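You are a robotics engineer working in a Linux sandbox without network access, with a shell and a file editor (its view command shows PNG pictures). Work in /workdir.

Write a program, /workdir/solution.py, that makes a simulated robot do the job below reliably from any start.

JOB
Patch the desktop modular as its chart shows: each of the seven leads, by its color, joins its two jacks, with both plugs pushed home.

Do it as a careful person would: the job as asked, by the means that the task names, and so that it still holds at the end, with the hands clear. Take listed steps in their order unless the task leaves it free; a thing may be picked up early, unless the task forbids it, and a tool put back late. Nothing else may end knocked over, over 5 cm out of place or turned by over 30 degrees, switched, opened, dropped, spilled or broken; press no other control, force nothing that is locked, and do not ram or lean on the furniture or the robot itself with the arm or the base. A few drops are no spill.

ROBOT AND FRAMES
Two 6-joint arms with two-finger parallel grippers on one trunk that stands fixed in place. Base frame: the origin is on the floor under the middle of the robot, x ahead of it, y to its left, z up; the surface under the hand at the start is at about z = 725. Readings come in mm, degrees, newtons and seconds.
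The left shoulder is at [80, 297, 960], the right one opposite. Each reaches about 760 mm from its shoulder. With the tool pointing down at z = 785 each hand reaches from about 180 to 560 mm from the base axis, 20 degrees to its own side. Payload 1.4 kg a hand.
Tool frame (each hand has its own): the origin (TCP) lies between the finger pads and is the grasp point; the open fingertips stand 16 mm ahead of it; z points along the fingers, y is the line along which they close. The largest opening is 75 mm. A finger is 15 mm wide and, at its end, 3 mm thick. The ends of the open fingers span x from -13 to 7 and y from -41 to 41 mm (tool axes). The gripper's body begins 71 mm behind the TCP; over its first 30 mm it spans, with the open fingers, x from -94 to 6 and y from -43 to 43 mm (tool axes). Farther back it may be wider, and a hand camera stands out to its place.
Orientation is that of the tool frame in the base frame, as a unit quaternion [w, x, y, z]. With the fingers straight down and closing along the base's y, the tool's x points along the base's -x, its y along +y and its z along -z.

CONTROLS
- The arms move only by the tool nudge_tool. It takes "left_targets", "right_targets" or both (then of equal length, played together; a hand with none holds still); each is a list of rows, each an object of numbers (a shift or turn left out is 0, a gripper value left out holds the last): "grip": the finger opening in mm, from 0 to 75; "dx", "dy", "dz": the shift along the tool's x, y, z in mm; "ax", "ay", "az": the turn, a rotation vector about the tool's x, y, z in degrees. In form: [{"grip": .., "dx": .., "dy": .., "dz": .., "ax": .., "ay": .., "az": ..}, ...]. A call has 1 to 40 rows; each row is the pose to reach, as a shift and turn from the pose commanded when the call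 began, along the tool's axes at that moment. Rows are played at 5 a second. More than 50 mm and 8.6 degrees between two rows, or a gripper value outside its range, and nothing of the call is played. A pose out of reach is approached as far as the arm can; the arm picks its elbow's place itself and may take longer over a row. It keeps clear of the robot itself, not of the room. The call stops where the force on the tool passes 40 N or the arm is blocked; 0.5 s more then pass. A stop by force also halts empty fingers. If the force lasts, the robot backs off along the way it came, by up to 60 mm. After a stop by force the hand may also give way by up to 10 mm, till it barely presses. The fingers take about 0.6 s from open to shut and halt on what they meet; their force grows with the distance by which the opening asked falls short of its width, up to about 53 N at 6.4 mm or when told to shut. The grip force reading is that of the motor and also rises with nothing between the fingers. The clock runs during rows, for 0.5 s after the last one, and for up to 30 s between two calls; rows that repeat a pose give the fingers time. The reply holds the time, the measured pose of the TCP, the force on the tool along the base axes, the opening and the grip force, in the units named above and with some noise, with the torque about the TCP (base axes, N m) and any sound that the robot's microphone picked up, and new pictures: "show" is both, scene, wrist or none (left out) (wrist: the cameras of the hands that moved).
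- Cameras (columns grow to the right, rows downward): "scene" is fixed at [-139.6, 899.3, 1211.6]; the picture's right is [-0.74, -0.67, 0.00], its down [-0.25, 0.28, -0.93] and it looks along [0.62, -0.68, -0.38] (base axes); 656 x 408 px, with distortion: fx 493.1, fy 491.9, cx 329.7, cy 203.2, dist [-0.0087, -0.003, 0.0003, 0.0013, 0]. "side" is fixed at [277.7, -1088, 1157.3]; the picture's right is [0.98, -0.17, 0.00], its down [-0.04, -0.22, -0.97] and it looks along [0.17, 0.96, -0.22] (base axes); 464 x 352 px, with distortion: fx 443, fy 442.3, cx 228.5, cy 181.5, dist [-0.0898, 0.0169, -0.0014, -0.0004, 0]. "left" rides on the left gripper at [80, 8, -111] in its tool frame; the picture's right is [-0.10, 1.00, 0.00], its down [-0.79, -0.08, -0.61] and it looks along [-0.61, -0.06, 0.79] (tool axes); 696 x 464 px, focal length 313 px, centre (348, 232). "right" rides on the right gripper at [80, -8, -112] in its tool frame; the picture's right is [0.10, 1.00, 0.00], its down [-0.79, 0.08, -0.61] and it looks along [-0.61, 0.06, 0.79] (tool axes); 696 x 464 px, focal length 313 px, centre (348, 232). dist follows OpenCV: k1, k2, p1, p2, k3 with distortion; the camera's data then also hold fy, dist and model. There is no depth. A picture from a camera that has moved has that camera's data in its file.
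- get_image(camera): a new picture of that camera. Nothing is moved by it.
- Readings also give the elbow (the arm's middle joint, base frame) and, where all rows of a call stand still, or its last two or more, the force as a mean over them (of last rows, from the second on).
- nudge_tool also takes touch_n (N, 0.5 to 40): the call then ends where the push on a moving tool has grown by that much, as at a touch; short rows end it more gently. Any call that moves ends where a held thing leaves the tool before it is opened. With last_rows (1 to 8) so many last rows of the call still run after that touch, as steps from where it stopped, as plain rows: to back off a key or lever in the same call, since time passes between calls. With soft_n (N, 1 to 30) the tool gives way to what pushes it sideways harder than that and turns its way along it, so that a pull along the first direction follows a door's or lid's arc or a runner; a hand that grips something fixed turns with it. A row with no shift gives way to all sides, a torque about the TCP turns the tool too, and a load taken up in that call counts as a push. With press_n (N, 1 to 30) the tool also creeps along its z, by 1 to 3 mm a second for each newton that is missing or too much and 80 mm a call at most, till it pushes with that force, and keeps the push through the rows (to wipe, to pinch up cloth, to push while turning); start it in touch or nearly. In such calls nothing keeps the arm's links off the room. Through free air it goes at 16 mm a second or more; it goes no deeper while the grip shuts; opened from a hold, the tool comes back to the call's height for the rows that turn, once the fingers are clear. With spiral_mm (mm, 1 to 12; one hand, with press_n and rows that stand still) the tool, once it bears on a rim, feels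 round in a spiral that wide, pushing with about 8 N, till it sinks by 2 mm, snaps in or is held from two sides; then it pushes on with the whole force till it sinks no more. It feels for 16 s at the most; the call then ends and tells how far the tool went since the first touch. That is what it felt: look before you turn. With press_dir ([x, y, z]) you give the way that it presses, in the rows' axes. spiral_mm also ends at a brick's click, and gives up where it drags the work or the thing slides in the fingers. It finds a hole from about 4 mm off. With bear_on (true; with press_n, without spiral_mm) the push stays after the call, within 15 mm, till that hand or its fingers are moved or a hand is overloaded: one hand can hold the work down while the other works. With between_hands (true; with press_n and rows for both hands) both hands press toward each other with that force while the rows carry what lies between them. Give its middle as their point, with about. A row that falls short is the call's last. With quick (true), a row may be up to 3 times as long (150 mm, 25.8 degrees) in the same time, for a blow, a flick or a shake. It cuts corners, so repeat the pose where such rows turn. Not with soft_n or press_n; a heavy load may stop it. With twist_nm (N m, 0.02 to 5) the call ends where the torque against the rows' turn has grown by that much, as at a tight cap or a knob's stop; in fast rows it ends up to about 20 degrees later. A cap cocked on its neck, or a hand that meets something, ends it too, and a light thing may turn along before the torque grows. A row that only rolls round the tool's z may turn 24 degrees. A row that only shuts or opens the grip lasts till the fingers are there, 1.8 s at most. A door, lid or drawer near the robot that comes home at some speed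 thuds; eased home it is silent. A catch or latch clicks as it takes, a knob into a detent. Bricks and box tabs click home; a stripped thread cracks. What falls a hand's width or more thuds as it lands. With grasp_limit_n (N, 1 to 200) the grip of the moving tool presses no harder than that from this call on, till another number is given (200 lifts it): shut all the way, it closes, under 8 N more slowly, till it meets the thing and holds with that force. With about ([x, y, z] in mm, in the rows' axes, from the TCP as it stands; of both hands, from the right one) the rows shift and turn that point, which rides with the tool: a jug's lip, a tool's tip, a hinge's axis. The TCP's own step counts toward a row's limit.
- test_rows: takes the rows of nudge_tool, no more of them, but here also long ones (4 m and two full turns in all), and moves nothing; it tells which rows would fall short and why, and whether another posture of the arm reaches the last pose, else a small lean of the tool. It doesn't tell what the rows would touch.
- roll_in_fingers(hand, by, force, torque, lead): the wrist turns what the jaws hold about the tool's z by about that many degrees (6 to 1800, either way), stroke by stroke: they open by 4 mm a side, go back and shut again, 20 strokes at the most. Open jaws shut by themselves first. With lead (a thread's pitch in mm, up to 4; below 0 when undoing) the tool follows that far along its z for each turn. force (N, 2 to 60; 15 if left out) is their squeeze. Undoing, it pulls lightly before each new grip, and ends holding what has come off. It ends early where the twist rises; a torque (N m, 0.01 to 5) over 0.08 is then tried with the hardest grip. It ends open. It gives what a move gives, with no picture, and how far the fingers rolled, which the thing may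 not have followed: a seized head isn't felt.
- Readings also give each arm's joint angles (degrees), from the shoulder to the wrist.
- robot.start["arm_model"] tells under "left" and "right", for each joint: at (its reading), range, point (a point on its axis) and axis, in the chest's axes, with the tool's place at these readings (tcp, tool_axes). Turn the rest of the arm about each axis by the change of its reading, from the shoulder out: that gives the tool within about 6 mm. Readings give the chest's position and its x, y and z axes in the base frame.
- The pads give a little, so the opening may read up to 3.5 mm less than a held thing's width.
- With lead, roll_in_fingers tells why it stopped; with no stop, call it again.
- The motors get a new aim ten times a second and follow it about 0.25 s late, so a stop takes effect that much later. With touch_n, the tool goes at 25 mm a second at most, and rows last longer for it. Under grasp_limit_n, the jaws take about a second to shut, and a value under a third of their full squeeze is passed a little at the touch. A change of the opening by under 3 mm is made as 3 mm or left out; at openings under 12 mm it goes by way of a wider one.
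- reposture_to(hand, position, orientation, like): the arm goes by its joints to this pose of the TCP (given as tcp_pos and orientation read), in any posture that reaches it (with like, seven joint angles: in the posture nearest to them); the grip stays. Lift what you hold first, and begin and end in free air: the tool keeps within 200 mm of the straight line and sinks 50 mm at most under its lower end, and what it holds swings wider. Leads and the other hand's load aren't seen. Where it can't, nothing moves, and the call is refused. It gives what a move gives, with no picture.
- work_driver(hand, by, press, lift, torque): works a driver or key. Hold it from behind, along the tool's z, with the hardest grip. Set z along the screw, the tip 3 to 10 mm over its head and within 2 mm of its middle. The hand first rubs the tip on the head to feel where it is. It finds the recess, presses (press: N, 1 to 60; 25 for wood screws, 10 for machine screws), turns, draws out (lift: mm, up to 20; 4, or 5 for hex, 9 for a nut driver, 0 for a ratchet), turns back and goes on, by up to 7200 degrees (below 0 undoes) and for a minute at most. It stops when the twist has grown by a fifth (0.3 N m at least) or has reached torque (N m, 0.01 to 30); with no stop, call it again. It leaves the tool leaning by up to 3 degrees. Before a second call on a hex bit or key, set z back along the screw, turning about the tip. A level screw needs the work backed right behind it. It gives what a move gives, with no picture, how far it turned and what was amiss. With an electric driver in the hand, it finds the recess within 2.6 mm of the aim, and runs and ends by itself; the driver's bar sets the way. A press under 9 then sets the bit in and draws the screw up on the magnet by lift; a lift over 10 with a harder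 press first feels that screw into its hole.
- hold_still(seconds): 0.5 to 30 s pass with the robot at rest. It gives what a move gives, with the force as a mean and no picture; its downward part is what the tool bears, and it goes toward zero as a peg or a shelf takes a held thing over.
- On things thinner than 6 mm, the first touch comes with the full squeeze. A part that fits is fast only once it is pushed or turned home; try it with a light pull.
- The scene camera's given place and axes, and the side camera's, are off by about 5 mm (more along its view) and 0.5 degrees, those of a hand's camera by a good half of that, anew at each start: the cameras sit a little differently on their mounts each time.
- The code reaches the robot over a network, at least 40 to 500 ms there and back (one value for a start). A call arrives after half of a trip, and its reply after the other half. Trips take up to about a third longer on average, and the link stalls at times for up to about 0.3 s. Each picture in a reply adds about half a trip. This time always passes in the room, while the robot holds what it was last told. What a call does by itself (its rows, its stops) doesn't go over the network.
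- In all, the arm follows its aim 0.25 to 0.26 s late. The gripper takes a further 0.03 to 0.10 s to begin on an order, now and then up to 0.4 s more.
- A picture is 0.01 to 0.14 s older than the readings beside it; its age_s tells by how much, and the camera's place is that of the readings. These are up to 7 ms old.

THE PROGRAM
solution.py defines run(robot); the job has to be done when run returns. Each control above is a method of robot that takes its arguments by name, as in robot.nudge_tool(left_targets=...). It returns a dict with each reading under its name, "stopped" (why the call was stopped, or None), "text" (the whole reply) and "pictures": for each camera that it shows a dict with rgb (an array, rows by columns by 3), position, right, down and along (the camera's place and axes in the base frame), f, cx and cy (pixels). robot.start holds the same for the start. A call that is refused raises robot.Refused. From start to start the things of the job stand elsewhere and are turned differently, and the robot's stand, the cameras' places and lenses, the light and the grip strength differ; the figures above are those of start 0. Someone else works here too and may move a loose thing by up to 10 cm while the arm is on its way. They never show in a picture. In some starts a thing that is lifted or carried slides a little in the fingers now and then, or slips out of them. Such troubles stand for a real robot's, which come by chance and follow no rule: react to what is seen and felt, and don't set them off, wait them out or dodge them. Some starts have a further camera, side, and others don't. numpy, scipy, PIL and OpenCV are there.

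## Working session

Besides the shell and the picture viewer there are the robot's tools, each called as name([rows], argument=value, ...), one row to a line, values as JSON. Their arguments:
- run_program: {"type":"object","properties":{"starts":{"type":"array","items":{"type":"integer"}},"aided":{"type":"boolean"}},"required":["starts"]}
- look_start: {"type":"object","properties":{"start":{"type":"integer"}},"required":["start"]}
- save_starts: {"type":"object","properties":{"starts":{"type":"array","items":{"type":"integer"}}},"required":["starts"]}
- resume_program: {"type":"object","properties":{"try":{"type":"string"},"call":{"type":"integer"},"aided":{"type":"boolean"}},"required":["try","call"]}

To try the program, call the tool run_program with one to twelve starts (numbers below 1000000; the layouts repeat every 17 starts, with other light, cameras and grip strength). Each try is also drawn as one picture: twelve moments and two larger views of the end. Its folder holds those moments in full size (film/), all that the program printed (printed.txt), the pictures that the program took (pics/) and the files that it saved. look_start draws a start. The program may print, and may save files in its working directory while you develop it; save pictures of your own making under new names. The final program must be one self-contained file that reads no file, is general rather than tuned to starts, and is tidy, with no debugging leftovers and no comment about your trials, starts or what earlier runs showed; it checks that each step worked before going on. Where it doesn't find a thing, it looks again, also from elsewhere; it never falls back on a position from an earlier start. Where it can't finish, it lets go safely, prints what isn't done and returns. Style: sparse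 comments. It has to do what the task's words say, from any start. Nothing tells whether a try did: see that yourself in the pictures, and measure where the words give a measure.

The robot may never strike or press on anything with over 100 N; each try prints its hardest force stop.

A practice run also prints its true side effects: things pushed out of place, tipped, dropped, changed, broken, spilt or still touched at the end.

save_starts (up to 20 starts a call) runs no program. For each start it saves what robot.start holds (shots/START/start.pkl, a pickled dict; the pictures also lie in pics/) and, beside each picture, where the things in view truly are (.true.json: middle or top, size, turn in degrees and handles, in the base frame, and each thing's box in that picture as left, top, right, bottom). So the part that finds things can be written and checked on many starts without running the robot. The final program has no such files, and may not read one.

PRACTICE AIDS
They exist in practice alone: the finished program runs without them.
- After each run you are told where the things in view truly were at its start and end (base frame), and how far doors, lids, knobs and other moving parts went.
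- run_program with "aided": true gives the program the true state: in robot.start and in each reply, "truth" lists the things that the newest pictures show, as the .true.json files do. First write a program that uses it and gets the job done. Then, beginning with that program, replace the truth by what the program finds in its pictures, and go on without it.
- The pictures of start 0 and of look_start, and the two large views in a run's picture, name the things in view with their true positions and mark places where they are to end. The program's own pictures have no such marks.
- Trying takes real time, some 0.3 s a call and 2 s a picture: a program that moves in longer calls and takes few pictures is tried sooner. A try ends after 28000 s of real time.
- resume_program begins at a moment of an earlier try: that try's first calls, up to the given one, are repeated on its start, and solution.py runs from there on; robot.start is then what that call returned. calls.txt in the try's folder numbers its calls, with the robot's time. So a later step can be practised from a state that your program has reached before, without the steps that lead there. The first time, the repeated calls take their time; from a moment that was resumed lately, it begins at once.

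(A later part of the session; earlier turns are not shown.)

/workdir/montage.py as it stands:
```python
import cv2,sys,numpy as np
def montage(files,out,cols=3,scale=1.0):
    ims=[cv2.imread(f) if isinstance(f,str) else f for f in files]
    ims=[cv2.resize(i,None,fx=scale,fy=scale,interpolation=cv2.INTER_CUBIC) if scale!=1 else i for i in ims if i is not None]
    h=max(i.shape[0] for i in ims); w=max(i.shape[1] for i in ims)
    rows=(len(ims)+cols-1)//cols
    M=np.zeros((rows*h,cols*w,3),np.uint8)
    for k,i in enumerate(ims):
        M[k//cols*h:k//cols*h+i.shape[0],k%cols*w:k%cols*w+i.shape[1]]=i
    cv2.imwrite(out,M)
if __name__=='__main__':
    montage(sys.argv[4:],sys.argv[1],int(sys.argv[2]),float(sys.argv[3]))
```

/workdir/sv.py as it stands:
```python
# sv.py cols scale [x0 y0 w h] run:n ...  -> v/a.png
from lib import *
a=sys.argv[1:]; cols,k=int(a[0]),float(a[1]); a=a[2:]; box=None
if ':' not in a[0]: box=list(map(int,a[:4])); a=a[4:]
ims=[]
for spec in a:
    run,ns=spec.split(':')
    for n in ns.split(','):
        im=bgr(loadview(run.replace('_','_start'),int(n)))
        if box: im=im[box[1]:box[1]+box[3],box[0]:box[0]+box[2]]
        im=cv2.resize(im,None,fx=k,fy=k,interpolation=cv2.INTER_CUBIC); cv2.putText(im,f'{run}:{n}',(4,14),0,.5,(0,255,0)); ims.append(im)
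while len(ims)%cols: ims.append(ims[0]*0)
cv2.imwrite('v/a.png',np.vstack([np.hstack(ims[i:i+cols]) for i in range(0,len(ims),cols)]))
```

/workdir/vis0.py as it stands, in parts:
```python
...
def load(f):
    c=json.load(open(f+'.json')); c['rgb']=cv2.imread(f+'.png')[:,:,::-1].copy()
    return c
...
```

View /workdir/runs/025_start227/film.png

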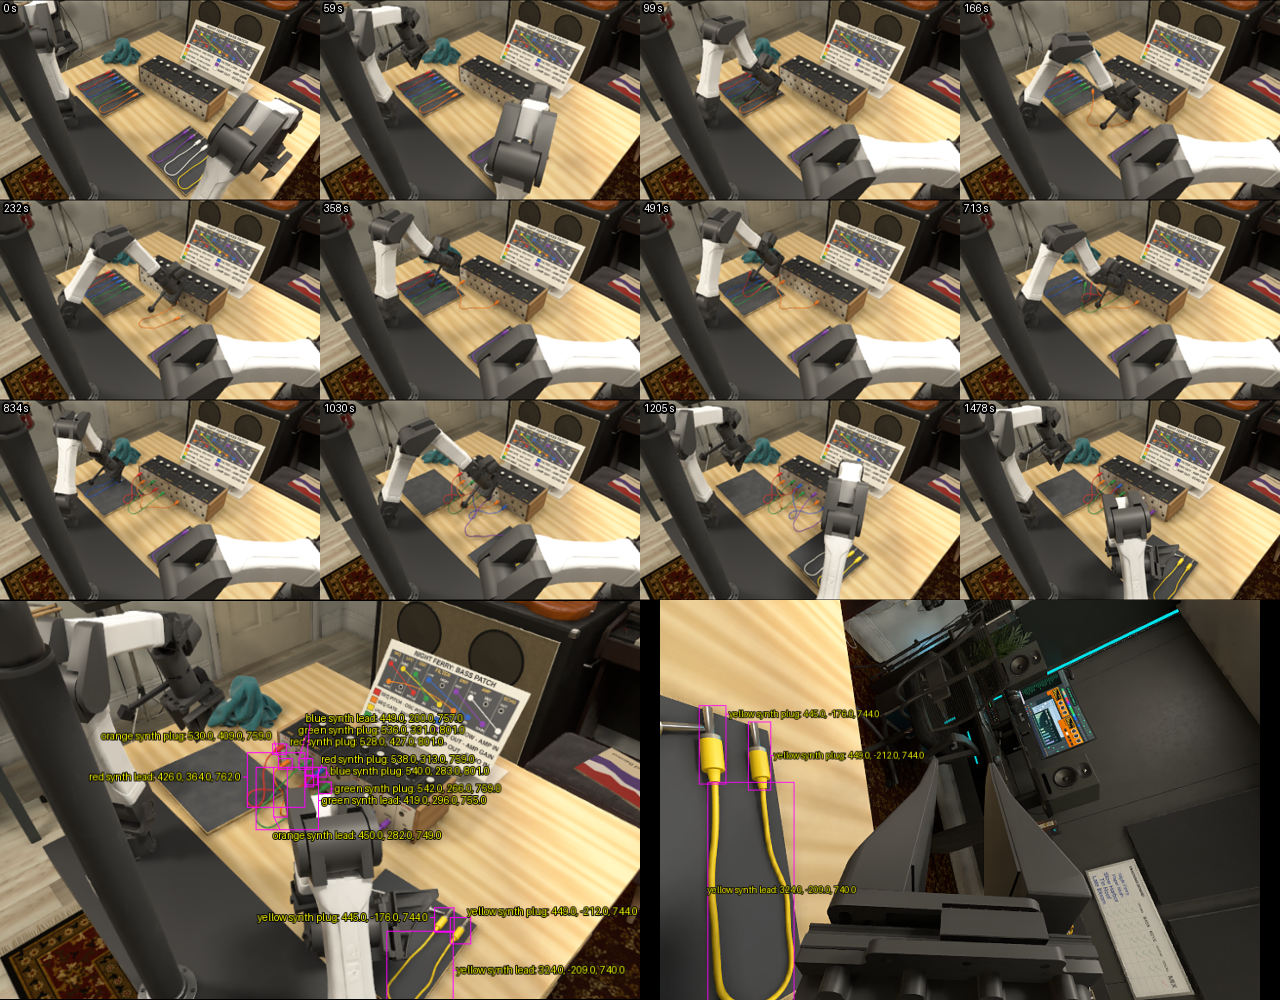

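```bash
cd /workdir && sed -n 825,856p runs/025_start227/log.txt | cut -c1-420; grep -n " 11[012] " runs/025_start227/joints.txt | grep "right 11[012] " | cut -c1-260 | head -8; python3 - <<'E'
import pickle,glob
f=sorted(glob.glob('/workdir/shots/*/start.pkl'))[0]
s=pickle.load(open(f,'rb'))
for k in ('left','right'):
    print(k, s['arm_model'][k])
E
```

```text
   cand 110 white [ 12.45 -35.68 -23.56] -173 b0.9 c0.1 p0.6 f0.8 r0.5 t0.6 -0.94 True
   cand 110 white [ 169.41 -608.26  -42.49] -88 b0.5 c0.5 p0.4 f0.6 r0.4 t1.0 0.9 True
   cand 110 white [  48.2  -131.11  -38.64] 44 b0.5 c0.0 p0.2 f0.1 r0.2 t0.2 -0.53 True
   cand 110 white [132.56 255.82 -38.78] 60 b0.8 c0.0 p0.0 f0.7 r0.3 t0.0 0.92 True
PATCH 1309 white 17 right [-138.9  -285.67  -38.55] 122 [-57, -59, 8, 3] roll 0
   cand 111 white [-137.58 -291.76  -34.12] 121 b0.9 c0.3 p0.5 f0.7 r1.0 t0.1 -0.42 True
   cand 111 white [-125.46 -316.31  -36.52] -59 b1.0 c1.0 p0.8 f0.6 r1.0 t0.1 0.26 True
   cand 111 white [-348.86 -236.16  -41.62] -103 b0.8 c0.2 p0.0 f0.9 r0.0 t0.0 1.0 True
   cand 111 white [-338.65 -204.49  -39.79] 83 b0.8 c0.0 p0.3 f0.1 r0.7 t0.2 -1.0 True
   cand 111 white [-363.15 -179.46  -48.03] 127 b0.6 c0.7 p0.2 f0.4 r0.5 t0.6 0.0 True
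   cand 111 white [-343.24 -207.81  -43.25] -53 b0.6 c0.7 p0.8 f0.0 r0.5 t0.3 0.0 True
   cand 111 white [-343.47 -239.34  -39.55] -106 b0.8 c0.2 p0.0 f0.8 r0.0 t0.0 1.0 True
   cand 111 white [-334.51 -206.87  -38.5 ] 83 b0.8 c0.0 p0.4 f0.1 r0.7 t0.2 -1.0 True
   cand 111 white [-365.01 -200.15  -41.5 ] -178 b0.6 c0.5 p0.5 f0.6 r0.8 t1.0 0.95 True
   cand 111 white [-299.34 -232.43  -27.89] -13 b0.7 c0.0 p0.0 f0.0 r0.5 t0.1 -0.29 True
   cand 111 white [-376.79 -346.21  -48.1 ] 82 b0.7 c0.0 p0.4 f0.0 r0.0 t0.1 -0.08 True
   cand 111 white [-314.65 -180.22  -40.85] -4 b0.7 c0.0 p0.2 f0.0 r0.7 t0.3 0.13 True
   cand 111 white [-359.3  -163.21  -47.68] 165 b0.8 c0.0 p0.6 f0.6 r0.5 t0.8 0.0 True
   cand 111 white [-155.13   -5.24  -38.32] -96 b1.0 c0.1 p0.7 f0.1 r0.5 t0.3 0.0 True
   cand 111 white [-146.33   34.52  -37.27] 87 b0.8 c0.0 p0.7 f0.4 r0.6 t0.8 0.0 True
   cand 111 white [-139.32 -288.74  -36.29] 121 b0.9 c0.2 p0.6 f0.7 r0.4 t0.2 -0.27 True
   cand 111 white [-125.42 -316.38  -36.46] -59 b1.0 c1.0 p0.8 f0.6 r1.0 t0.1 0.26 True
 hover 111 white [-125.42 -316.38  -36.46] yaw -58.6 pitch 0.1 moved [ 15.89 -29.54   2.1 ] ease 19.940300568545243 True True
   short right 295.93486081688866 [449.31 -72.33 850.  ] [  63.1    65.16  115.3    90.76  177.84 -120.74]
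   short right 289.5461245745351 [449.31 -72.33 802.84] [  62.59   72.41  109.81   90.76  177.84 -120.74]
   !! 1328.0 right [ 382.4 -135.5  834.2] [4.5 4.1 9. ] ['the right forearm leant on something, up to 26 N']
   !! 1329.6 right [ 375.5 -157.   825.1] [ 0.  -5.9  2.5] ["right hand out of reach, approached as far as the arm can: row 3 (row 3: the arm would meet the robot's body; short by 13.0 mm and 2.0 degrees)", 'the right forearm leant on something, up to 42 N', 'hardest press of base, trunk or arm so far: 41 N', 'stopped in row 4 (right hand): the arm was blocked (forearm on something outside); the commanded pose is now
TROUBLE the right arm was stopped: stopped in row 4 (right hand): the arm was blocked (forearm on something outside); the commanded pose is now the measured one
   !! 1331.0 right [ 374.3 -159.4  825. ] [-0.7  0.1 -0.1] ['the right forearm leant on something, up to 21 N', 'hardest press of base, trunk or arm so far: 41 N']
   !! 1332.4 right [ 374.3 -159.4  825. ] [-0.2 -0.5  0. ] ['the right forearm leant on something, up to 7 N', 'hardest press of base, trunk or arm so far: 41 N']
   !! 1333.8 right [ 360.5 -159.7  849.7] [ 2.6 -0.8 -4.7] ['the right wrist leant on something, up to 7 N', 'hardest press of base, trunk or arm so far: 41 N']
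   short right 390.42637551345734 [430.45 -84.23 885.  ] [  97.76   66.65  156.09   90.76  177.84 -120.74]
646:follow right 110 -31.533 -4.157 112.516 62.031 82.164 -32.954 -31.618 -2.999 111.012 62.787 81.293 -33.964 29.046 40.99 70.54 67.583 91.072 21.869 29.003 40.055 71.41 66.805 91.442 21.173
647:follow right 111 28.962 40.103 71.338 66.838 91.352 21.091 29.046 40.99 70.54 67.583 91.072 21.869 20.3 55.043 69.501 67.407 55.223 -106.752 20.512 53.445 69.771 67.777 55.791 -106.202
648:follow right 112 20.743 53.35 69.864 67.763 55.863 -106.134 20.3 55.043 69.501 67.407 55.223 -106.752 62.243 73.812 108.705 90.76 177.842 -120.743 53.485 59.042 113.305 76.321 176.078 -117.236
649:relax right 112 53.485 59.042 113.305 76.321 176.078 -117.236 53.485 59.042 113.305 76.321 176.078 -117.236 53.485 59.042 113.305 76.321 176.078 -117.236 53.405 59.023 113.798 76.309 176.018 -116.779
650:set_grip right 112 53.405 59.023 113.798 76.309 176.018 -116.779 53.485 59.042 113.305 76.321 176.078 -117.0 53.485 59.042 113.305 76.321 176.078 -117.0 53.405 59.023 113.799 76.308 176.018 -116.78
651:recover right 112 53.405 59.023 113.799 76.308 176.018 -116.78 53.485 59.042 113.305 76.321 176.078 -117.0 56.787 53.731 117.876 88.414 172.783 -105.843 55.779 55.58 117.1 82.218 174.327 -105.503
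652:follow right 112 55.779 55.58 117.1 82.218 174.327 -105.503 56.787 53.731 117.876 87.0 172.783 -105.843 98.114 68.051 157.188 90.76 177.842 -120.743 57.127 48.608 119.451 78.573 176.973 -118.0
653:set_grip right 112 57.164 49.041 119.848 73.341 176.771 -118.0 57.127 48.608 119.451 78.573 176.973 -118.0 57.127 48.608 119.451 78.573 176.973 -118.0 57.14 48.851 119.606 72.941 176.876 -116.159
left {'at': [9.56, 4.52, 0.0, 96.34, 78.96, 90.37, 9.17], 'range': [[-148.0, 173.0], [-88.0, 118.0], [0.0, 0.0], [2.0, 175.0], [-88.0, 88.0], [2.0, 178.0], [-118.0, 118.0]], 'point': [[60.0, 300.0, -40.9], [79.7, 296.7, 0.0], [79.7, 296.7, 0.0], [100.2, 293.2, 263.2], [348.7, 251.3, 275.9], [387.8, 244.8, 202.1], [349.0, 251.5, 166.6]], 'axis': [[0.0, 0.0, -1.0], [0.1661, 0.9861, 0.0], [0.0, 0.0, 0.0], [0.1661, 0.9861, 0.0], [0.1661, 0.9861, 0.0], [0.9861, -0.1661, 0.0031], [-0.0041, -0.0058, 1.0]], 'slides': [False, False, False, False, False, False, False], 'tcp': [305.6, 252.6, 35.5], 'tool_axes': [[-1.0, 0.0069, -0.0041], [0.0069, 1.0, 0.0059], [0.0041, 0.0058, -1.0]]}
right {'at': [47.73, 23.83, 0.0, 71.76, 84.29, 89.93, 46.45], 'range': [[-148.0, 173.0], [-88.0, 118.0], [0.0, 0.0], [2.0, 175.0], [-88.0, 88.0], [2.0, 178.0], [-118.0, 118.0]], 'point': [[60.0, -300.0, -40.9], [73.4, -285.2, 0.0], [73.4, -285.2, 0.0], [145.2, -206.3, 241.5], [313.1, -21.5, 277.4], [339.8, 7.8, 203.4], [313.3, -21.3, 168.1]], 'axis': [[0.0, 0.0, 1.0], [-0.74, 0.6726, 0.0], [0.0, 0.0, 0.0], [-0.74, 0.6726, 0.0], [-0.74, 0.6726, 0.0], [-0.6726, -0.74, -0.0021], [0.0005, 0.0023, -1.0]], 'slides': [False, False, False, False, False, False, False], 'tcp': [269.3, -22.0, 37.0], 'tool_axes': [[-0.9998, -0.0223, -0.0006], [-0.0223, 0.9998, 0.0023], [0.0005, 0.0023, -1.0]]}
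```

```bash
cd /workdir && cat mock.py; cat lib.py; python3 sv.py 2 1.0 025_227:109,110,111,112
```

```text
from lib import *
class R: start=pickle.load(open('shots/16/start.pkl','rb'))
def play(self,aims,grip=None,**k):
    self.aim=self.q=np.array(aims[-1]); return True
Arm.play=play
Arm.anchor=lambda self: setattr(self,'aim',self.q)
def bench(x,y,yaw):
    J=Patcher(R); J.survey.x[:4]=x,y,780,yaw*DEG; return J
import glob,pickle,time,sys,json
for f in sorted(glob.glob('/workdir/'+__import__('os').environ.get('SRC','src')+'/*.py')): exec(compile(open(f).read(),f,'exec'))
np.set_printoptions(precision=2,suppress=True,linewidth=200)
from montage import montage
def mkview(d):
    v=View(dict(rgb=d['rgb'],f=d['f'],cx=348,cy=232,right=X,down=Y,along=Z,position=[0,0,0]),np.array(d.get('gains',[1.,1,1]))/d.get('gains',[1.])[0]); v.pose=Pose(*d['pose']); v.d=d
    return v
def loadview(run,n): return mkview(pickle.load(open(f'/workdir/runs/{run}/view{n:03d}.pkl','rb')))
def bgr(v): return np.clip(v.rgb[...,::-1],0,255).astype(np.uint8).copy()
def draw(im,v,p,col=(0,255,255),k=1,off=(0,0)):
    pts=v.project(p.outline(v.pose.t)[0])
    for q in pts: cv2.circle(im,tuple(np.round(((q-off+.5)*k-.5)*16).astype(int)),8,col,-1,cv2.LINE_AA,4)
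def log(*a): print(*a)Traceback (most recent call last):
  File "/workdir/sv.py", line 9, in <module>
    im=bgr(loadview(run.replace('_','_start'),int(n)))
           ~~~~~~~~^^^^^^^^^^^^^^^^^^^^^^^^^^^^^^^^^^
  File "/workdir/lib.py", line 8, in loadview
    def loadview(run,n): return mkview(pickle.load(open(f'/workdir/runs/{run}/view{n:03d}.pkl','rb')))
                                                   ~~~~^^^^^^^^^^^^^^^^^^^^^^^^^^^^^^^^^^^^^^^^^^^^^
FileNotFoundError: [Errno 2] No such file or directory: '/workdir/runs/025_start227/view112.pkl'
```

View /workdir/v/a.png

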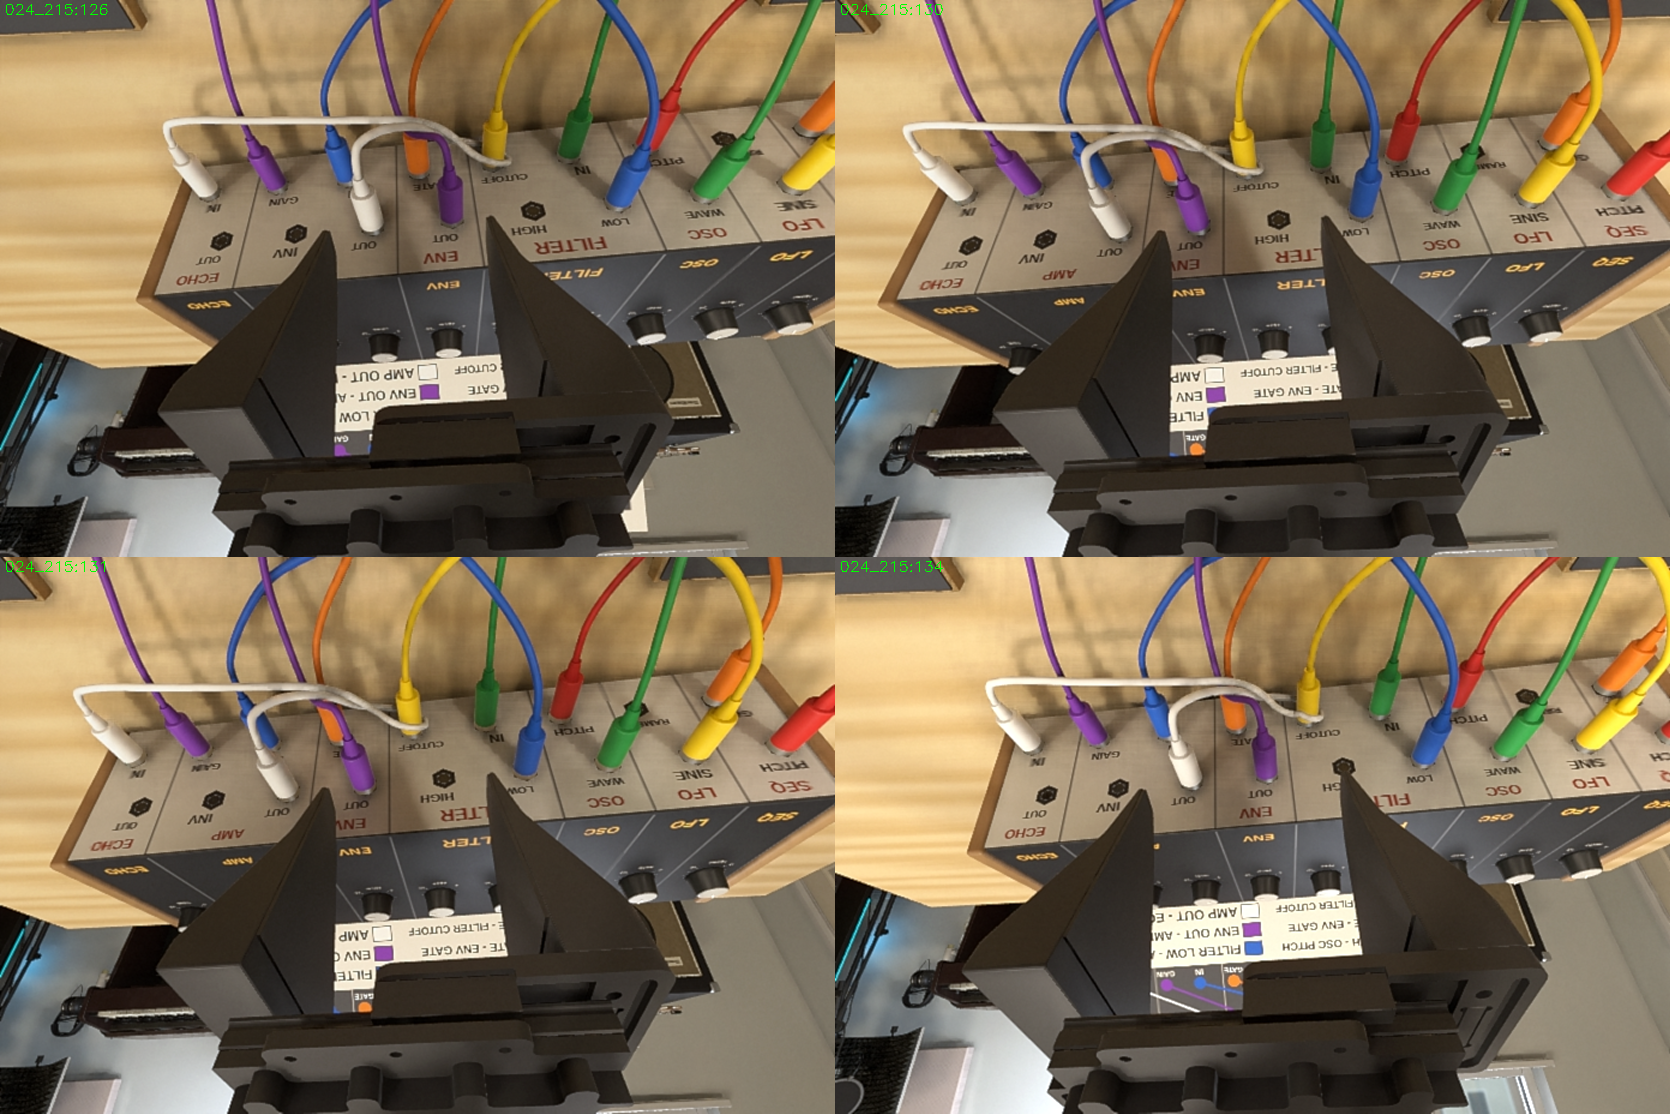

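```bash
cd /workdir && grep -h "short " runs/02[1-5]*/log.txt | grep -v '!!' | awk '{print $2, int($3)}' | sort | uniq -c | sort -k3 -n | head -40; echo; awk '/^PATCH 394/,/^PATCH 506/' runs/025_start225/log.txt | grep -v "cand\|creep\|step" | cut -c1-330
```

```text
      1 left 5
      1 left 7
      1 left 8
      1 right 289
      2 right 293
      1 right 295
      1 right 375
      1 right 390
     21 right 404

PATCH 394 red 0 left [-133.29  355.87  -34.5 ] -1 [20, 20, -57, -59] roll 0
 hover 41 red [-133.88  355.9   -33.66] yaw -0.9 pitch -0.6 moved [-0.59  0.04  0.84] ease 49.09872195686635 True True
  down [-0.3  -0.31  2.03] [-4.9 -4.1  4.8]
  closed 12.3 [ 0.81 -0.24  0.13] [0.6 0.3 1.4]
FORCED SHALLOW 0
  fit [-0.4  1.1 -0.1] 16.9
  held 42 12.3 pred [-0.99  0.   12.17] [-41.6   -0.    41.34] seen [-1.81  0.   12.94] [-42.62   0.    41.81]
  local True [-0.9  -1.02 -0.37]
  fit [-0.4  1.1 -0.1] 17.9
  held 43 12.3 pred [-0.99  0.   12.17] [-41.6   -0.    41.34] seen [-1.83  0.   12.9 ] [-42.63   0.    41.8 ]
  local True [-0.28 -1.4  -0.01]
  NEAR [-8.83 -0.33 -1.06] [-8.8   0.   -1.54]
  TOUCH [-0.9   0.55 -1.  ]
   press 3 [3.38 0.56 0.24] [-5.2  0.4 -0.4]
   press 4 [10.1   0.33 -0.97] [-1.5  1.   1.6]
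  ENTER True [10.1   0.33 -0.97]
   home 5 0 False [10.78  0.08 -1.03] [-10.6  -0.3   2.4] [-0.1   0.41  0.31]
  HOME False 0 5 [ 9.78  1.18 -1.24] [-0.7  0.4  2. ]
  fit [-2.3  0.6  0.1] 19.8
  held 44 12.3 pred [-0.99  0.   12.17] [-41.6   -0.    41.34] seen [-1.39  0.   12.6 ] [-43.13   0.    40.12]
  local True [-0.31 -0.71  0.28]
  CAUGHT [ 9.78  1.18 -1.24] [ 9.42 -0.04 -0.04] [0.4  1.23]
  local True [-0.7  -0.47 -0.53]
 GAP 45 red 0 [-21.6   -0.27  -0.15] b1.0 c1.0 p0.3 f1.0 r0.9 t0.6 False
 HANG 45 red 0 [-21.96  -0.3    0.1 ] [ 1.   -0.01 -0.02] b1.0 c1.0 p0.3 f1.0 r1.0 t0.6
 place [368.87 354.3  732.93] [-153.    157.71  -48.  ] 0.696000197680258
  regrasp 12.3 [0.21 0.52 0.43] [-0.9  0.2  0.6]
TROUBLE the red plug has come out of its jack
   lay 20 [ 16.63   4.26 -14.74] [-11.9  -0.6  16.5]
   !! 483.6 left [332.9 340.9 756.7] [-2.6 -0.3  5.9] ['stopped in row 2 (left hand): the force on the tool passed its limit at 40 N (the readings are from after the stop); the commanded pose is now the measured one']
PATCH 492 red 0 left [-171.74  150.98  -40.28] 0 [7, -1, -57, -59] roll 0
 hover 49 red [-174.59  152.24  -35.66] yaw 0.2 pitch 0.0 moved [-2.82  1.31  4.61] ease 4.111200532299478 True True
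   !! 497.7 left [318.2 337.6 784. ] [-0.3 -0.9  2.1] ["left hand out of reach, approached as far as the arm can: row 1 (row 1: the arm would meet the robot's body; short by 5.0 mm and 0.0 degrees)"]
TROUBLE the left arm was stopped: out of reach
   !! 501.8 left [320.5 337.7 792.5] [ 1.6  0.2 -1.6] ["left hand out of reach, approached as far as the arm can: row 1 (row 1: the arm would meet the robot's body; short by 4.0 mm and 0.0 degrees)"]
PATCH 506 red 0 left [-172.9   151.08  -38.34] 0 [6, -2, -57, -59] roll 0
```

```bash
cd /workdir && awk '/^PATCH 79/,/^PATCH 205/' runs/025_start226/log.txt | grep -v "cand\|creep" | cut -c1-250; python3 sv.py 2 1.1 025_226:23,28,32,34
```

```text
PATCH 79 orange 9 left [-88.21 209.97 -37.24] 0 [19, 11, -57, -59] roll 0
 hover 19 orange [-89.12 208.79 -36.05] yaw 1.3 pitch -0.1 moved [-0.84 -1.22  1.19] ease 18.619629436286942 True True
  step 5 [ 2.63  0.86 -4.27] [-3.4  0.7  3.2]
  step 2 [ 1.03  0.16 -1.66] [-2.6  0.9  2.4]
  step -1 [-1.18  0.56 -0.21] [-2.1  1.6  3.9]
  step -3.5 [-3.09  0.57  1.23] [-4.1  1.   7.3]
  down [-3.09  0.57  1.23] [-4.1  1.   7.3]
  closed 12.2 [-2.    0.36 -0.02] [0.2 1.3 0.8]
FORCED SHALLOW 9
  fit [-0.6 -0.2  0.1] 20.7
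  held 20 12.2 pred [ 1.42  0.   10.68] [-39.13   0.    39.93] seen [ 1.56  0.   10.5 ] [-39.31   0.    39.31]
  local True [-1.47 -0.01 -1.18]
  fit [-0.4 -0.4  0.2] 20.2
  held 21 12.2 pred [ 1.42  0.   10.68] [-39.13   0.    39.93] seen [ 1.67  0.   10.31] [-39.11   0.    39.24]
  local True [-1.25  1.55 -1.13]
  NEAR [-11.36   0.08  -3.65] [-11.69  -1.25  -3.6 ]
  TOUCH [-2.13  1.74 -2.23]
   press 3 [1.95 0.75 0.42] [-6.5  0.5  1. ]
   press 4 [ 8.71 -1.25  0.4 ] [-0.4 -0.5 -2. ]
  ENTER True [ 8.71 -1.25  0.4 ]
   home 5 0 False [10.56 -0.08  0.8 ] [-8.6  0.2  1.8] [-0.48  0.12 -0.67]
  HOME False 9 5 [ 9.58 -0.66  0.42] [0.7 0.6 1. ]
  fit [-0.4 -0.6  0.2] 20.4
  held 22 12.2 pred [ 1.42  0.   10.68] [-39.13   0.    39.93] seen [ 1.81  0.   10.2 ] [-38.95   0.    39.16]
  local True [-1.48  0.48 -0.53]
  CAUGHT [ 9.58 -0.66  0.42] [9.5  0.26 0.17] [-0.65 -0.48]
  local True [-0.23  2.32 -2.25]
 GAP 23 orange 9 [-24.35   0.34   0.06] b0.0 c0.5 p0.1 f0.0 r0.3 t0.6 True
 HANG 23 orange 9 [-23.19  -1.4   -9.67] [0.93 0.05 0.38] b0.3 c0.0 p0.4 f0.0 r0.6 t0.9
  local True [ 0.26  2.   -1.13]
 GAP 24 orange 9 [-23.86   0.49  -0.09] b0.0 c0.0 p0.4 f0.0 r0.1 t0.8 True
 HANG 24 orange 9 [-24.58   1.12  -8.18] [ 0.95 -0.02  0.31] b0.2 c0.3 p0.4 f0.0 r0.7 t0.9
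  local True [-0.11  1.24 -1.91]
 GAP 25 orange 9 [12.59 -0.2  -0.02] b0.0 c0.0 p0.1 f0.0 r0.0 t0.3 True
 HANG 25 orange 9 [-23.78  -4.99  -1.98] [0.97 0.22 0.09] b0.0 c0.5 p0.1 f0.0 r0.3 t0.6
  local True [ 0.22  2.67 -0.91]
 GAP 26 orange 9 [-28.23   0.59  -0.21] b0.0 c0.5 p0.3 f0.0 r0.4 t0.3 True
 HANG 26 orange 9 [-23.14  -1.05  -7.72] [0.95 0.04 0.31] b0.2 c0.0 p0.1 f0.0 r0.6 t0.7
TROUBLE the orange plug has come out of its jack
PATCH 136 orange 9 left [-35.31 184.24 -47.98] 7 [13, 20, -57, -59] roll 0
 hover 28 orange [-34.83 181.42 -48.17] yaw 6.0 pitch -2.1 moved [ 0.63 -2.79 -0.2 ] ease 21.925659283846592 True True
  step 5 [-0.71 -1.31 -9.22] [-9.8 -0.3 16.6]
  step 2 [-0.71 -0.54 -8.82] [-12.2  -0.5  23.1]
  step -1 [-1.02 -0.86 -8.31] [-15.    0.4  27.8]
  down [-1.02 -0.86 -8.31] [-15.    0.4  27.8]
  step 5 [ 0.01  0.11 -5.95] [ 0.5 -0.7  2.3]
  step 2 [ 1.67 -0.03 -2.26] [-6.3  0.   7.2]
  step -1 [ 1.57 -0.85 -1.39] [-10.2  -0.9  14.1]
  step -3.5 [ 1.18 -1.32 -0.88] [-13.5  -0.8  22. ]
  down [ 1.18 -1.32 -0.88] [-13.5  -0.8  22. ]
  closed 0.0 [ 0.29 -4.42 -2.1 ] [-0.3  0.7  1. ]
TROUBLE the fingers missed the orange plug
PATCH 169 orange 9 left [-33.53 183.   -48.1 ] 6 [10, 20, -57, -59] roll 0
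 relay left 35.0 22 0.0 10.407368603150914
 place [398.79 210.63 732.07] [-83.57 125.53 -48.  ] 0.609648422298312
 hover 32 orange [-34.25 181.57 -48.48] yaw 6.4 pitch -1.8 moved [-0.65 -1.47 -0.38] ease 9.937569595382456 True True
  step 5 [ 1.29  0.11 -9.07] [-7.3 -0.3 17.1]
  step 2 [ 0.8  -1.44 -8.65] [-11.8   0.   20.7]
  step -1 [ 0.6  -1.63 -8.35] [-13.9  -0.6  24.5]
  down [ 0.6  -1.63 -8.35] [-13.9  -0.6  24.5]
  step 5 [-4.12  0.28 -6.6 ] [-1.6 -0.3  2.8]
  step 2 [ 2.27 -0.65 -1.98] [-0.9 -0.7  3.1]
  step -1 [ 2.17  0.79 -1.7 ] [-9.   1.3 10.2]
  step -3.5 [ 1.6  -1.06 -0.85] [-13.   -1.1  19.5]
  down [ 1.6  -1.06 -0.85] [-13.   -1.1  19.5]
  closed 0.0 [ 1.06 -4.84 -1.8 ] [-1.  -0.2  3.2]
TROUBLE the fingers missed the orange plug
PATCH 205 orange 9 left [-33.27 183.11 -48.08] 6 [10, 19, -57, -59] roll 0
```

View /workdir/v/a.png

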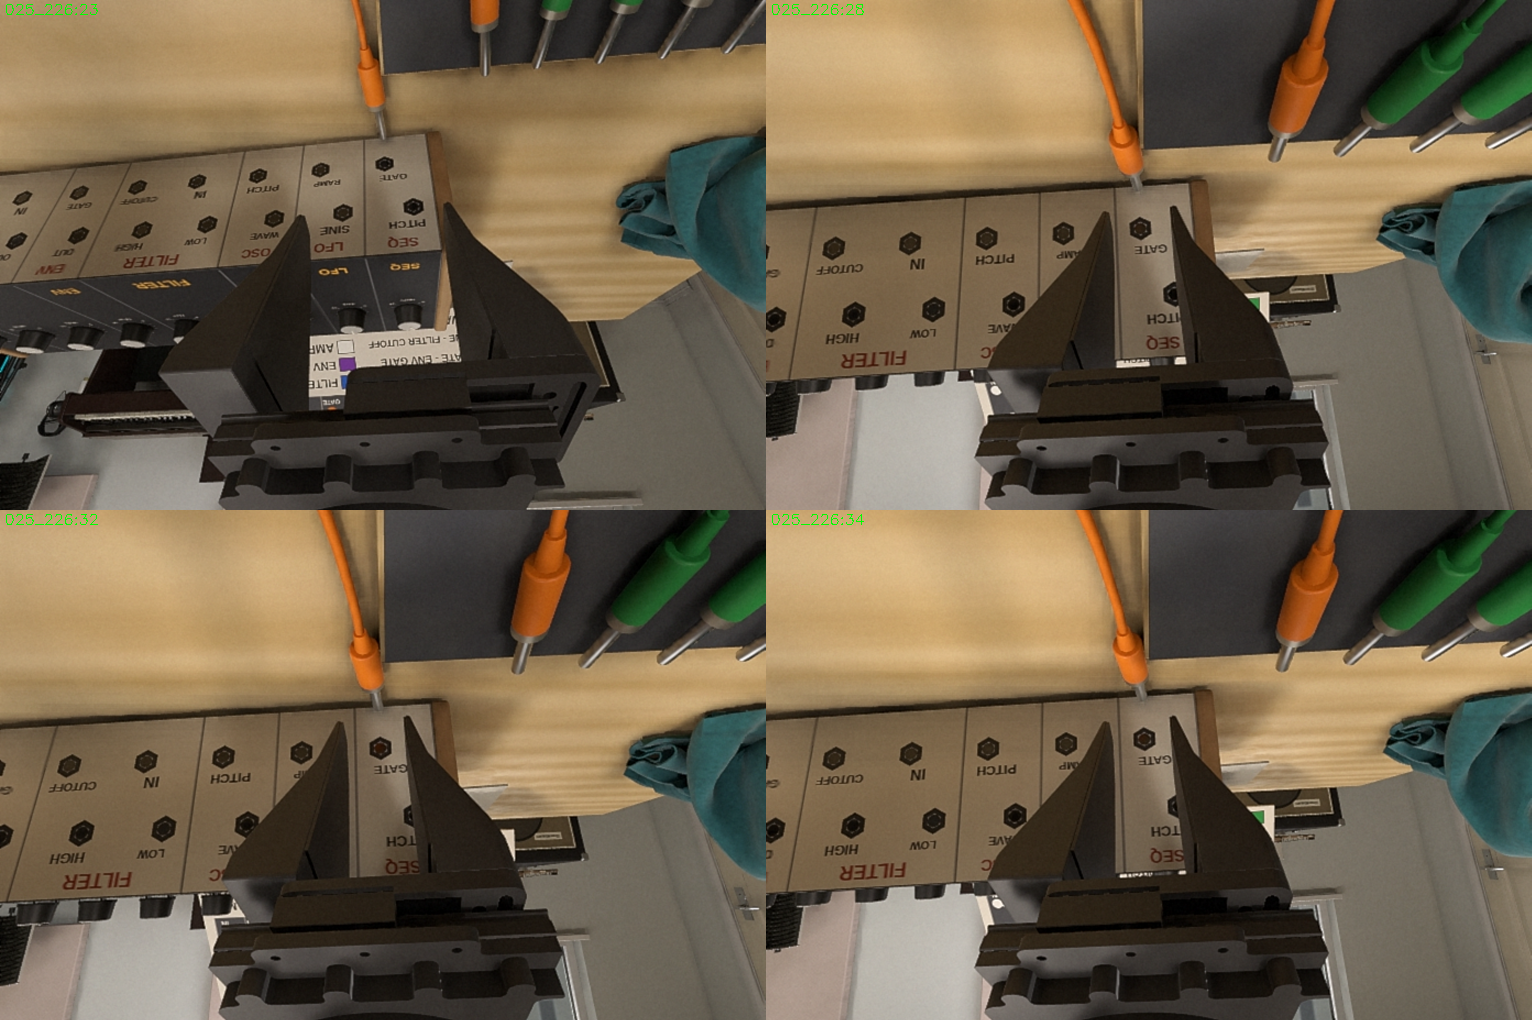

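```bash
cd /workdir && grep -n "^PATCH\|TROUBLE" runs/025_start226/log.txt | cut -c1-150 | head -40; awk '/^PATCH 1385/,/^PATCH 1776/' runs/025_start226/log.txt | grep -v "cand\|creep\|step\|  fit\|  held\|  local" | cut -c1-230 | head -90
```

```text
55:PATCH 79 orange 9 left [-88.21 209.97 -37.24] 0 [19, 11, -57, -59] roll 0
107:TROUBLE the orange plug has come out of its jack
112:PATCH 136 orange 9 left [-35.31 184.24 -47.98] 7 [13, 20, -57, -59] roll 0
130:TROUBLE the fingers missed the orange plug
135:PATCH 169 orange 9 left [-33.53 183.   -48.1 ] 6 [10, 20, -57, -59] roll 0
155:TROUBLE the fingers missed the orange plug
160:PATCH 205 orange 9 left [-33.27 183.11 -48.08] 6 [10, 19, -57, -59] roll 0
178:TROUBLE the fingers missed the orange plug
183:PATCH 239 yellow 13 right [-113.67 -316.15  -37.98] 0 [-57, -59, 20, 16] roll 0
242:PATCH 327 yellow 1 left [-137.4  -324.98  -32.31] -66 [20, 20, -57, -57] roll 0
296:PATCH 413 green 2 left [-84.88 284.24 -41.95] 0 [20, 15, -57, -59] roll 0
341:TROUBLE the green plug has come out of its jack
353:PATCH 497 green 12 left [-143.23   10.79  -47.78] -39 [20, 16, 6, 1] roll 0
414:PATCH 593 blue 3 left [-83.29 358.52 -41.03] 0 [20, 20, -57, -59] roll 0
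472:PATCH 682 blue 15 left [-91.77 380.55 -34.78] 73 [20, 20, -57, -59] roll 0
515:TROUBLE the blue plug has come out of its jack
527:PATCH 772 blue 15 left [-142.59 -103.5   -47.31] -56 [20, 20, -4, -59] roll 0
588:PATCH 872 white 6 right [-109.85 -241.95  -36.  ] 0 [20, 20, 20, 20] roll 0
647:PATCH 954 white 17 right [-108.06 -284.04  -36.66] -45 [20, 20, 20, 20] roll 0
709:PATCH 1050 green 2 left [-93.79 306.47 -35.99] 65 [20, 20, -57, -59] roll 0
764:PATCH 1126 purple 5 left [-101.99 -168.47  -36.96] -1 [20, 20, 20, 20] roll 0
830:PATCH 1224 purple 16 right [ -99.68 -208.59  -42.93] -9 [20, 20, 20, 20] roll 0
891:PATCH 1303 red 0 left [-82.21 434.4  -39.08] 1 [20, 20, -57, -59] roll 0
950:PATCH 1385 red 11 left [-82.3  472.67 -35.27] 62 [20, 20, -57, -59] roll 12
1102:TROUBLE the plug has slipped in the fingers
1106:TROUBLE the left arm was stopped: stopped in row 2 (left hand): the force on the tool passed its limit at 47 N (the readings are from after the s
1110:TROUBLE the left arm was stopped: stopped in row 2 (left hand): the force on the tool passed its limit at 47 N (the readings are from after the s
1114:TROUBLE the left arm was stopped: stopped in row 2 (left hand): the force on the tool passed its limit at 52 N (the readings are from after the s
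1118:TROUBLE the left arm was stopped: stopped in row 2 (left hand): the force on the tool passed its limit at 54 N (the readings are from after the s
1122:TROUBLE the left arm was stopped: stopped in row 2 (left hand): the force on the tool passed its limit at 47 N (the readings are from after the s
1126:TROUBLE the left arm was stopped: stopped in row 2 (left hand): the force on the tool passed its limit at 47 N (the readings are from after the s
1130:TROUBLE the left arm was stopped: stopped in row 2 (left hand): the force on the tool passed its limit at 49 N (the readings are from after the s
1135:PATCH 1776 orange 9 left [-82.41 255.51 -35.79] 38 [20, 20, -57, -59] roll 12
1285:TROUBLE the orange plug did not go into its jack
1298:PATCH 1950 orange 9 left [-84.23 257.37 -36.48] 40 [20, 20, -57, -59] roll 12
1391:TROUBLE the left arm was stopped: stopped in row 2 (left hand): the force on the tool passed its limit at 59 N (the readings are from after the s
1395:TROUBLE the left arm was stopped: stopped in row 13 (left hand): the force on the tool passed its limit at 48 N (the readings are from after the 
1399:TROUBLE the left arm was stopped: stopped in row 2 (left hand): the force on the tool passed its limit at 48 N (the readings are from after the s
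1403:TROUBLE the left arm was stopped: stopped in row 13 (left hand): the force on the tool passed its limit at 46 N (the readings are from after the 
1410:TROUBLE the left arm was stopped: stopped in row 2 (left hand): the force on the tool passed its limit at 56 N (the readings are from after the s
PATCH 1385 red 11 left [-82.3  472.67 -35.27] 62 [20, 20, -57, -59] roll 12
 hover 129 red [-81.78 470.3  -35.2 ] yaw 60.9 pitch -2.7 moved [ 0.64 -2.35  0.07] ease 40.327684103324486 True True
  down [0.41 0.37 2.35] [-0.8 -0.5  3.7]
  closed 12.5 [2.44 1.04 0.45] [-0.1 -0.9 -0.8]
  NEAR [-9.16  1.98 -1.08] [-9.46  1.91 -0.92]
  TOUCH [-0.62  1.06  1.24]
   press 3 [-0.12  1.25  1.37] [-3.2 -0.7  1.8]
   press 4 [ 3.56 -1.98 -0.14] [-4.8  2.3  1.5]
   press 5 [ 7.82 -1.63 -0.52] [-4.3  1.6 -0.9]
  ENTER True [ 7.82 -1.63 -0.52]
   home 5 0 False [ 9.46  0.67 -0.32] [-9.7  3.2  2.2] [-0.74  1.38 -1.04]
   home 5 0 False [ 9.53  0.87 -0.46] [-9.2  3.7  2.2] [-0.74  1.53 -1.02]
   home 8 2 True [11.13  1.01 -0.03] [-10.5   3.9   2.9] [-0.08  1.24 -1.21]
   home 8 2 False [11.2   0.91 -0.08] [-11.7   3.5   3.1] [-0.05  1.4  -1.3 ]
   home 8 4 True [11.3   1.31 -0.57] [-10.2   3.5   1.3] [-0.45  1.25 -0.84]
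   home 10 4 True [11.79  1.89 -0.66] [-13.2   2.4   1.8] [-0.78  1.38 -0.93]
   home 10 6 True [10.64  1.94 -1.76] [-11.6   3.2   1.8] [-0.63  1.64 -0.98]
   home 12.5 5 True [11.07  2.32 -1.6 ] [-12.6   3.2   0.3] [-0.74  1.46 -0.66]
   home 12.5 8 True [11.72  2.23 -1.96] [-11.4   2.8   1.2] [-1.66  2.01 -0.77]
   home 15 6 True [10.63  2.81 -2.98] [-14.9   3.    2.7] [-0.71  2.27 -1.06]
  HOME False 11 15 [ 8.04  1.71 -4.66] [-1.8 -1.6  2.1]
  CAUGHT [ 8.04  1.71 -4.66] [ 8.21  0.83 -1.39] [-2.31  1.24]
   home 5 0 False [ 7.54  1.23 -1.78] [-9.7  2.7  1.1] [ 0.36  1.43 -1.98]
   home 8 2 True [ 8.24  1.65 -1.64] [-11.1   2.3   1.6] [-0.16  1.24 -1.42]
   home 8 4 True [ 7.93  1.5  -2.04] [-12.1   3.1   0.7] [-0.41  1.63 -1.33]
   home 10 4 True [ 8.56  1.54 -1.65] [-12.9   3.4   0.3] [-0.66  1.49 -1.3 ]
   home 10 6 True [ 8.66  1.82 -1.69] [-12.4   4.6   2.9] [-0.67  1.53 -1.3 ]
   home 12.5 5 True [ 9.33  2.1  -0.98] [-14.5   3.2   1.8] [-0.82  1.27 -1.24]
   home 12.5 8 True [ 8.76  1.88 -0.66] [-14.2   3.1   1.1] [-0.5   1.96 -0.97]
   home 15 6 True [ 9.91  2.05 -0.91] [-16.3   4.6   2.5] [-0.75  1.41 -1.45]
  HOME False 11 15 [ 7.21  0.99 -2.79] [-1.8 -0.6  4.9]
  CAUGHT [ 7.21  0.99 -2.79] [ 6.23  1.01 -1.78] [-1.85 -1.67]
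   home 5 0 False [ 6.24 -0.17 -1.93] [-10.1   5.2   4.3] [-0.42  1.71 -1.71]
   home 8 2 True [ 7.56  1.73 -0.76] [-11.5   2.8   1. ] [-0.69  0.95 -1.26]
   home 8 2 False [ 7.41  1.61 -0.78] [-11.9   3.2   0.4] [-0.55  1.2  -1.32]
   home 8 4 True [ 7.14  1.12 -1.26] [-11.5   4.3   2.3] [-0.34  1.95 -1.54]
   home 10 4 True [ 7.8   1.21 -0.73] [-13.3   4.3   0.1] [-0.61  1.23 -1.57]
   home 10 6 True [ 7.72  1.29 -0.99] [-14.8   4.1   0.7] [-0.71  1.6  -1.56]
   home 12.5 5 True [ 8.62  1.7  -0.07] [-14.2   3.2   0.3] [-1.07  1.1  -1.22]
   home 12.5 8 True [ 8.47  1.84 -0.15] [-14.9   3.4   4. ] [-0.53  1.47 -1.4 ]
   home 15 6 True [9.88 1.73 0.38] [-17.5   5.4   1.5] [-1.26  1.74 -1.33]
   home 15 6 False [9.87 1.89 0.5 ] [-17.6   4.9   0.6] [-1.14  1.84 -1.29]
  HOME False 11 15 [ 6.86  0.98 -1.28] [-0.5  0.2  2.2]
  CAUGHT [ 6.86  0.98 -1.28] [ 6.71  1.09 -2.16] [-1.52 -3.64]
  NEAR [-10.54   1.92  -1.58] [-9.12  1.7   0.13]
  TOUCH [-3.2   0.94 -1.19]
   press 3 [-0.18  2.57  0.29] [-4.6  1.3  0.9]
   press 4 [ 3.19 -1.5  -0.92] [-4.5  2.1 -0.1]
   press 5 [ 6.71 -1.93 -0.95] [-5.   3.8  0.3]
  ENTER True [ 6.71 -1.93 -0.95]
   home 5 0 False [ 6.77 -0.36 -0.94] [-9.6  4.1  3.1] [-0.77  1.59 -1.38]
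   home 8 2 True [ 8.01  1.26 -0.21] [-11.4   3.8   1.3] [-0.67  1.34 -1.37]
   home 8 2 False [ 7.96  1.39 -0.3 ] [-11.5   4.    1.7] [-0.44  1.57 -1.29]
   home 8 4 True [ 8.19  1.1  -0.32] [-11.4   3.4   1.9] [-0.81  1.33 -1.29]
   home 10 4 True [8.67 1.19 0.08] [-13.3   4.1   2.2] [-0.87  1.5  -1.53]
   home 10 6 True [8.46 1.22 0.12] [-14.1   2.8   1. ] [-0.61  1.61 -1.57]
   home 12.5 5 True [9.61 1.52 0.31] [-15.9   4.4   1.1] [-0.9   1.35 -1.43]
   home 12.5 7 True [10.05  1.34  0.32] [-15.1   5.    2.8] [-1.27  1.5  -1.39]
   home 15 6 True [13.48  1.85  0.76] [-15.7   4.6   1.8] [-2.08  1.12 -0.68]
   home 15 4 False [13.52  2.09  0.59] [-16.9   5.5   2.6] [-1.84  1.44 -0.59]
  HOME False 11 15 [11.22  0.66 -1.12] [-2.1 -0.1  1.2]
  CAUGHT [11.22  0.66 -1.12] [ 9.49  0.92 -0.38] [-1.03 -1.62]
   home 5 0 False [10.    0.18 -0.55] [-9.3  4.9  2.4] [-1.77  1.63 -0.99]
   home 8 2 True [11.07  0.89 -0.42] [-11.3   3.4   1.8] [-1.83  1.36 -0.79]
   home 8 4 True [11.07 -0.19 -1.69] [-11.4   6.4   1.3] [-2.53  1.89 -0.8 ]
   home 10 4 True [12.82  0.29 -1.85] [-12.9   5.    0.6] [-2.62  1.61 -0.49]
   home 10 3 False [13.    0.68 -1.77] [-13.2   5.5   1.8] [-2.34  1.87 -0.63]
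   home 10 3 True [12.96 -0.36 -1.91] [-12.5   5.    2. ] [-2.71  1.76 -0.62]
   home 12.5 3 True [14.61  0.33 -1.18] [-13.    5.5   0.2] [-2.79  1.59 -0.3 ]
   home 12.5 2 False [15.01  1.05 -1.11] [-14.8   6.2   0.5] [-2.69  1.73 -0.26]
   home 12.5 1 True [15.37  0.83 -1.11] [-15.5   6.    2.6] [-2.68  1.84 -0.25]
   home 15 1 True [17.03  1.81 -0.53] [-17.2   5.5   1.9] [-2.75  1.71 -0.04]
   home 15 0 False [17.12  1.75 -0.43] [-18.8   5.4   2.3] [-2.58  1.84 -0.22]
  HOME False 11 15 [14.43  0.66 -2.07] [-1.2  0.9  4.3]
  CAUGHT [14.43  0.66 -2.07] [14.65  1.09 -0.85] [-0.78 -1.2 ]
 GAP 138 red 11 [-13.9    0.13  -0.29] b1.0 c1.0 p0.8 f1.0 r1.0 t0.9 False
   !! 1603.4 left [452.1 168.1 779.9] [-3.8 -0.7  5.4] ['stopped in row 1 (left hand): the force on the tool passed its limit at 40 N (the readings are from after the stop); the commanded pose is now the measured one']
  regrasp 10.2 [  1.27   2.18 -10.69] [-3.8 -0.7  5.4]
   home 5 0 False [16.87  0.9  -0.1 ] [-12.4  -1.    8.1] [ 0.9   0.19 -0.12]
   home 8 2 True [16.44  1.12 -0.66] [-16.4   1.7   9.6] [-0.37  0.87 -0.37]
   home 8 4 True [16.98  1.17 -0.22] [-15.3   2.5   8.3] [-0.68  0.46 -0.3 ]
   home 10 4 True [18.15  1.23  0.16] [-17.7   1.2   8.8] [-0.39  0.9  -0.62]
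   home 10 6 True [18.33  0.93  0.64] [-17.    2.1   7.8] [-0.54  0.9  -0.57]
   home 12.5 5 True [39.86  1.45 18.14] [-12.1   4.    4. ] [-2.01 -3.48  0.9 ]
   home 12.5 0 False [41.03  3.97 10.56] [-23.3   4.3  12.8] [ 0.93 -0.42  0.38]
   home 12.5 0 True [41.06  4.86  7.05] [-25.2   2.3  14.3] [1.13 0.24 0.03]
   home 15 0 True [41.43  5.15  6.25] [-26.5   1.2  16.3] [0.66 0.28 0.2 ]
   home 17.5 0 True [42.02  6.7   6.03] [-26.8  -0.1  13.8] [1.45 0.45 0.45]
   home 20 0 True [42.43  6.8   6.09] [-28.7   0.   12.7] [1.45 0.7  0.48]
  HOME False 11 20 [38.95  5.08  4.15] [-2.3 -3.1  4.2]
```

```bash
cd /workdir && python3 sv.py 2 1.1 025_226:131,134,138,139
```

```text
(no output)
```

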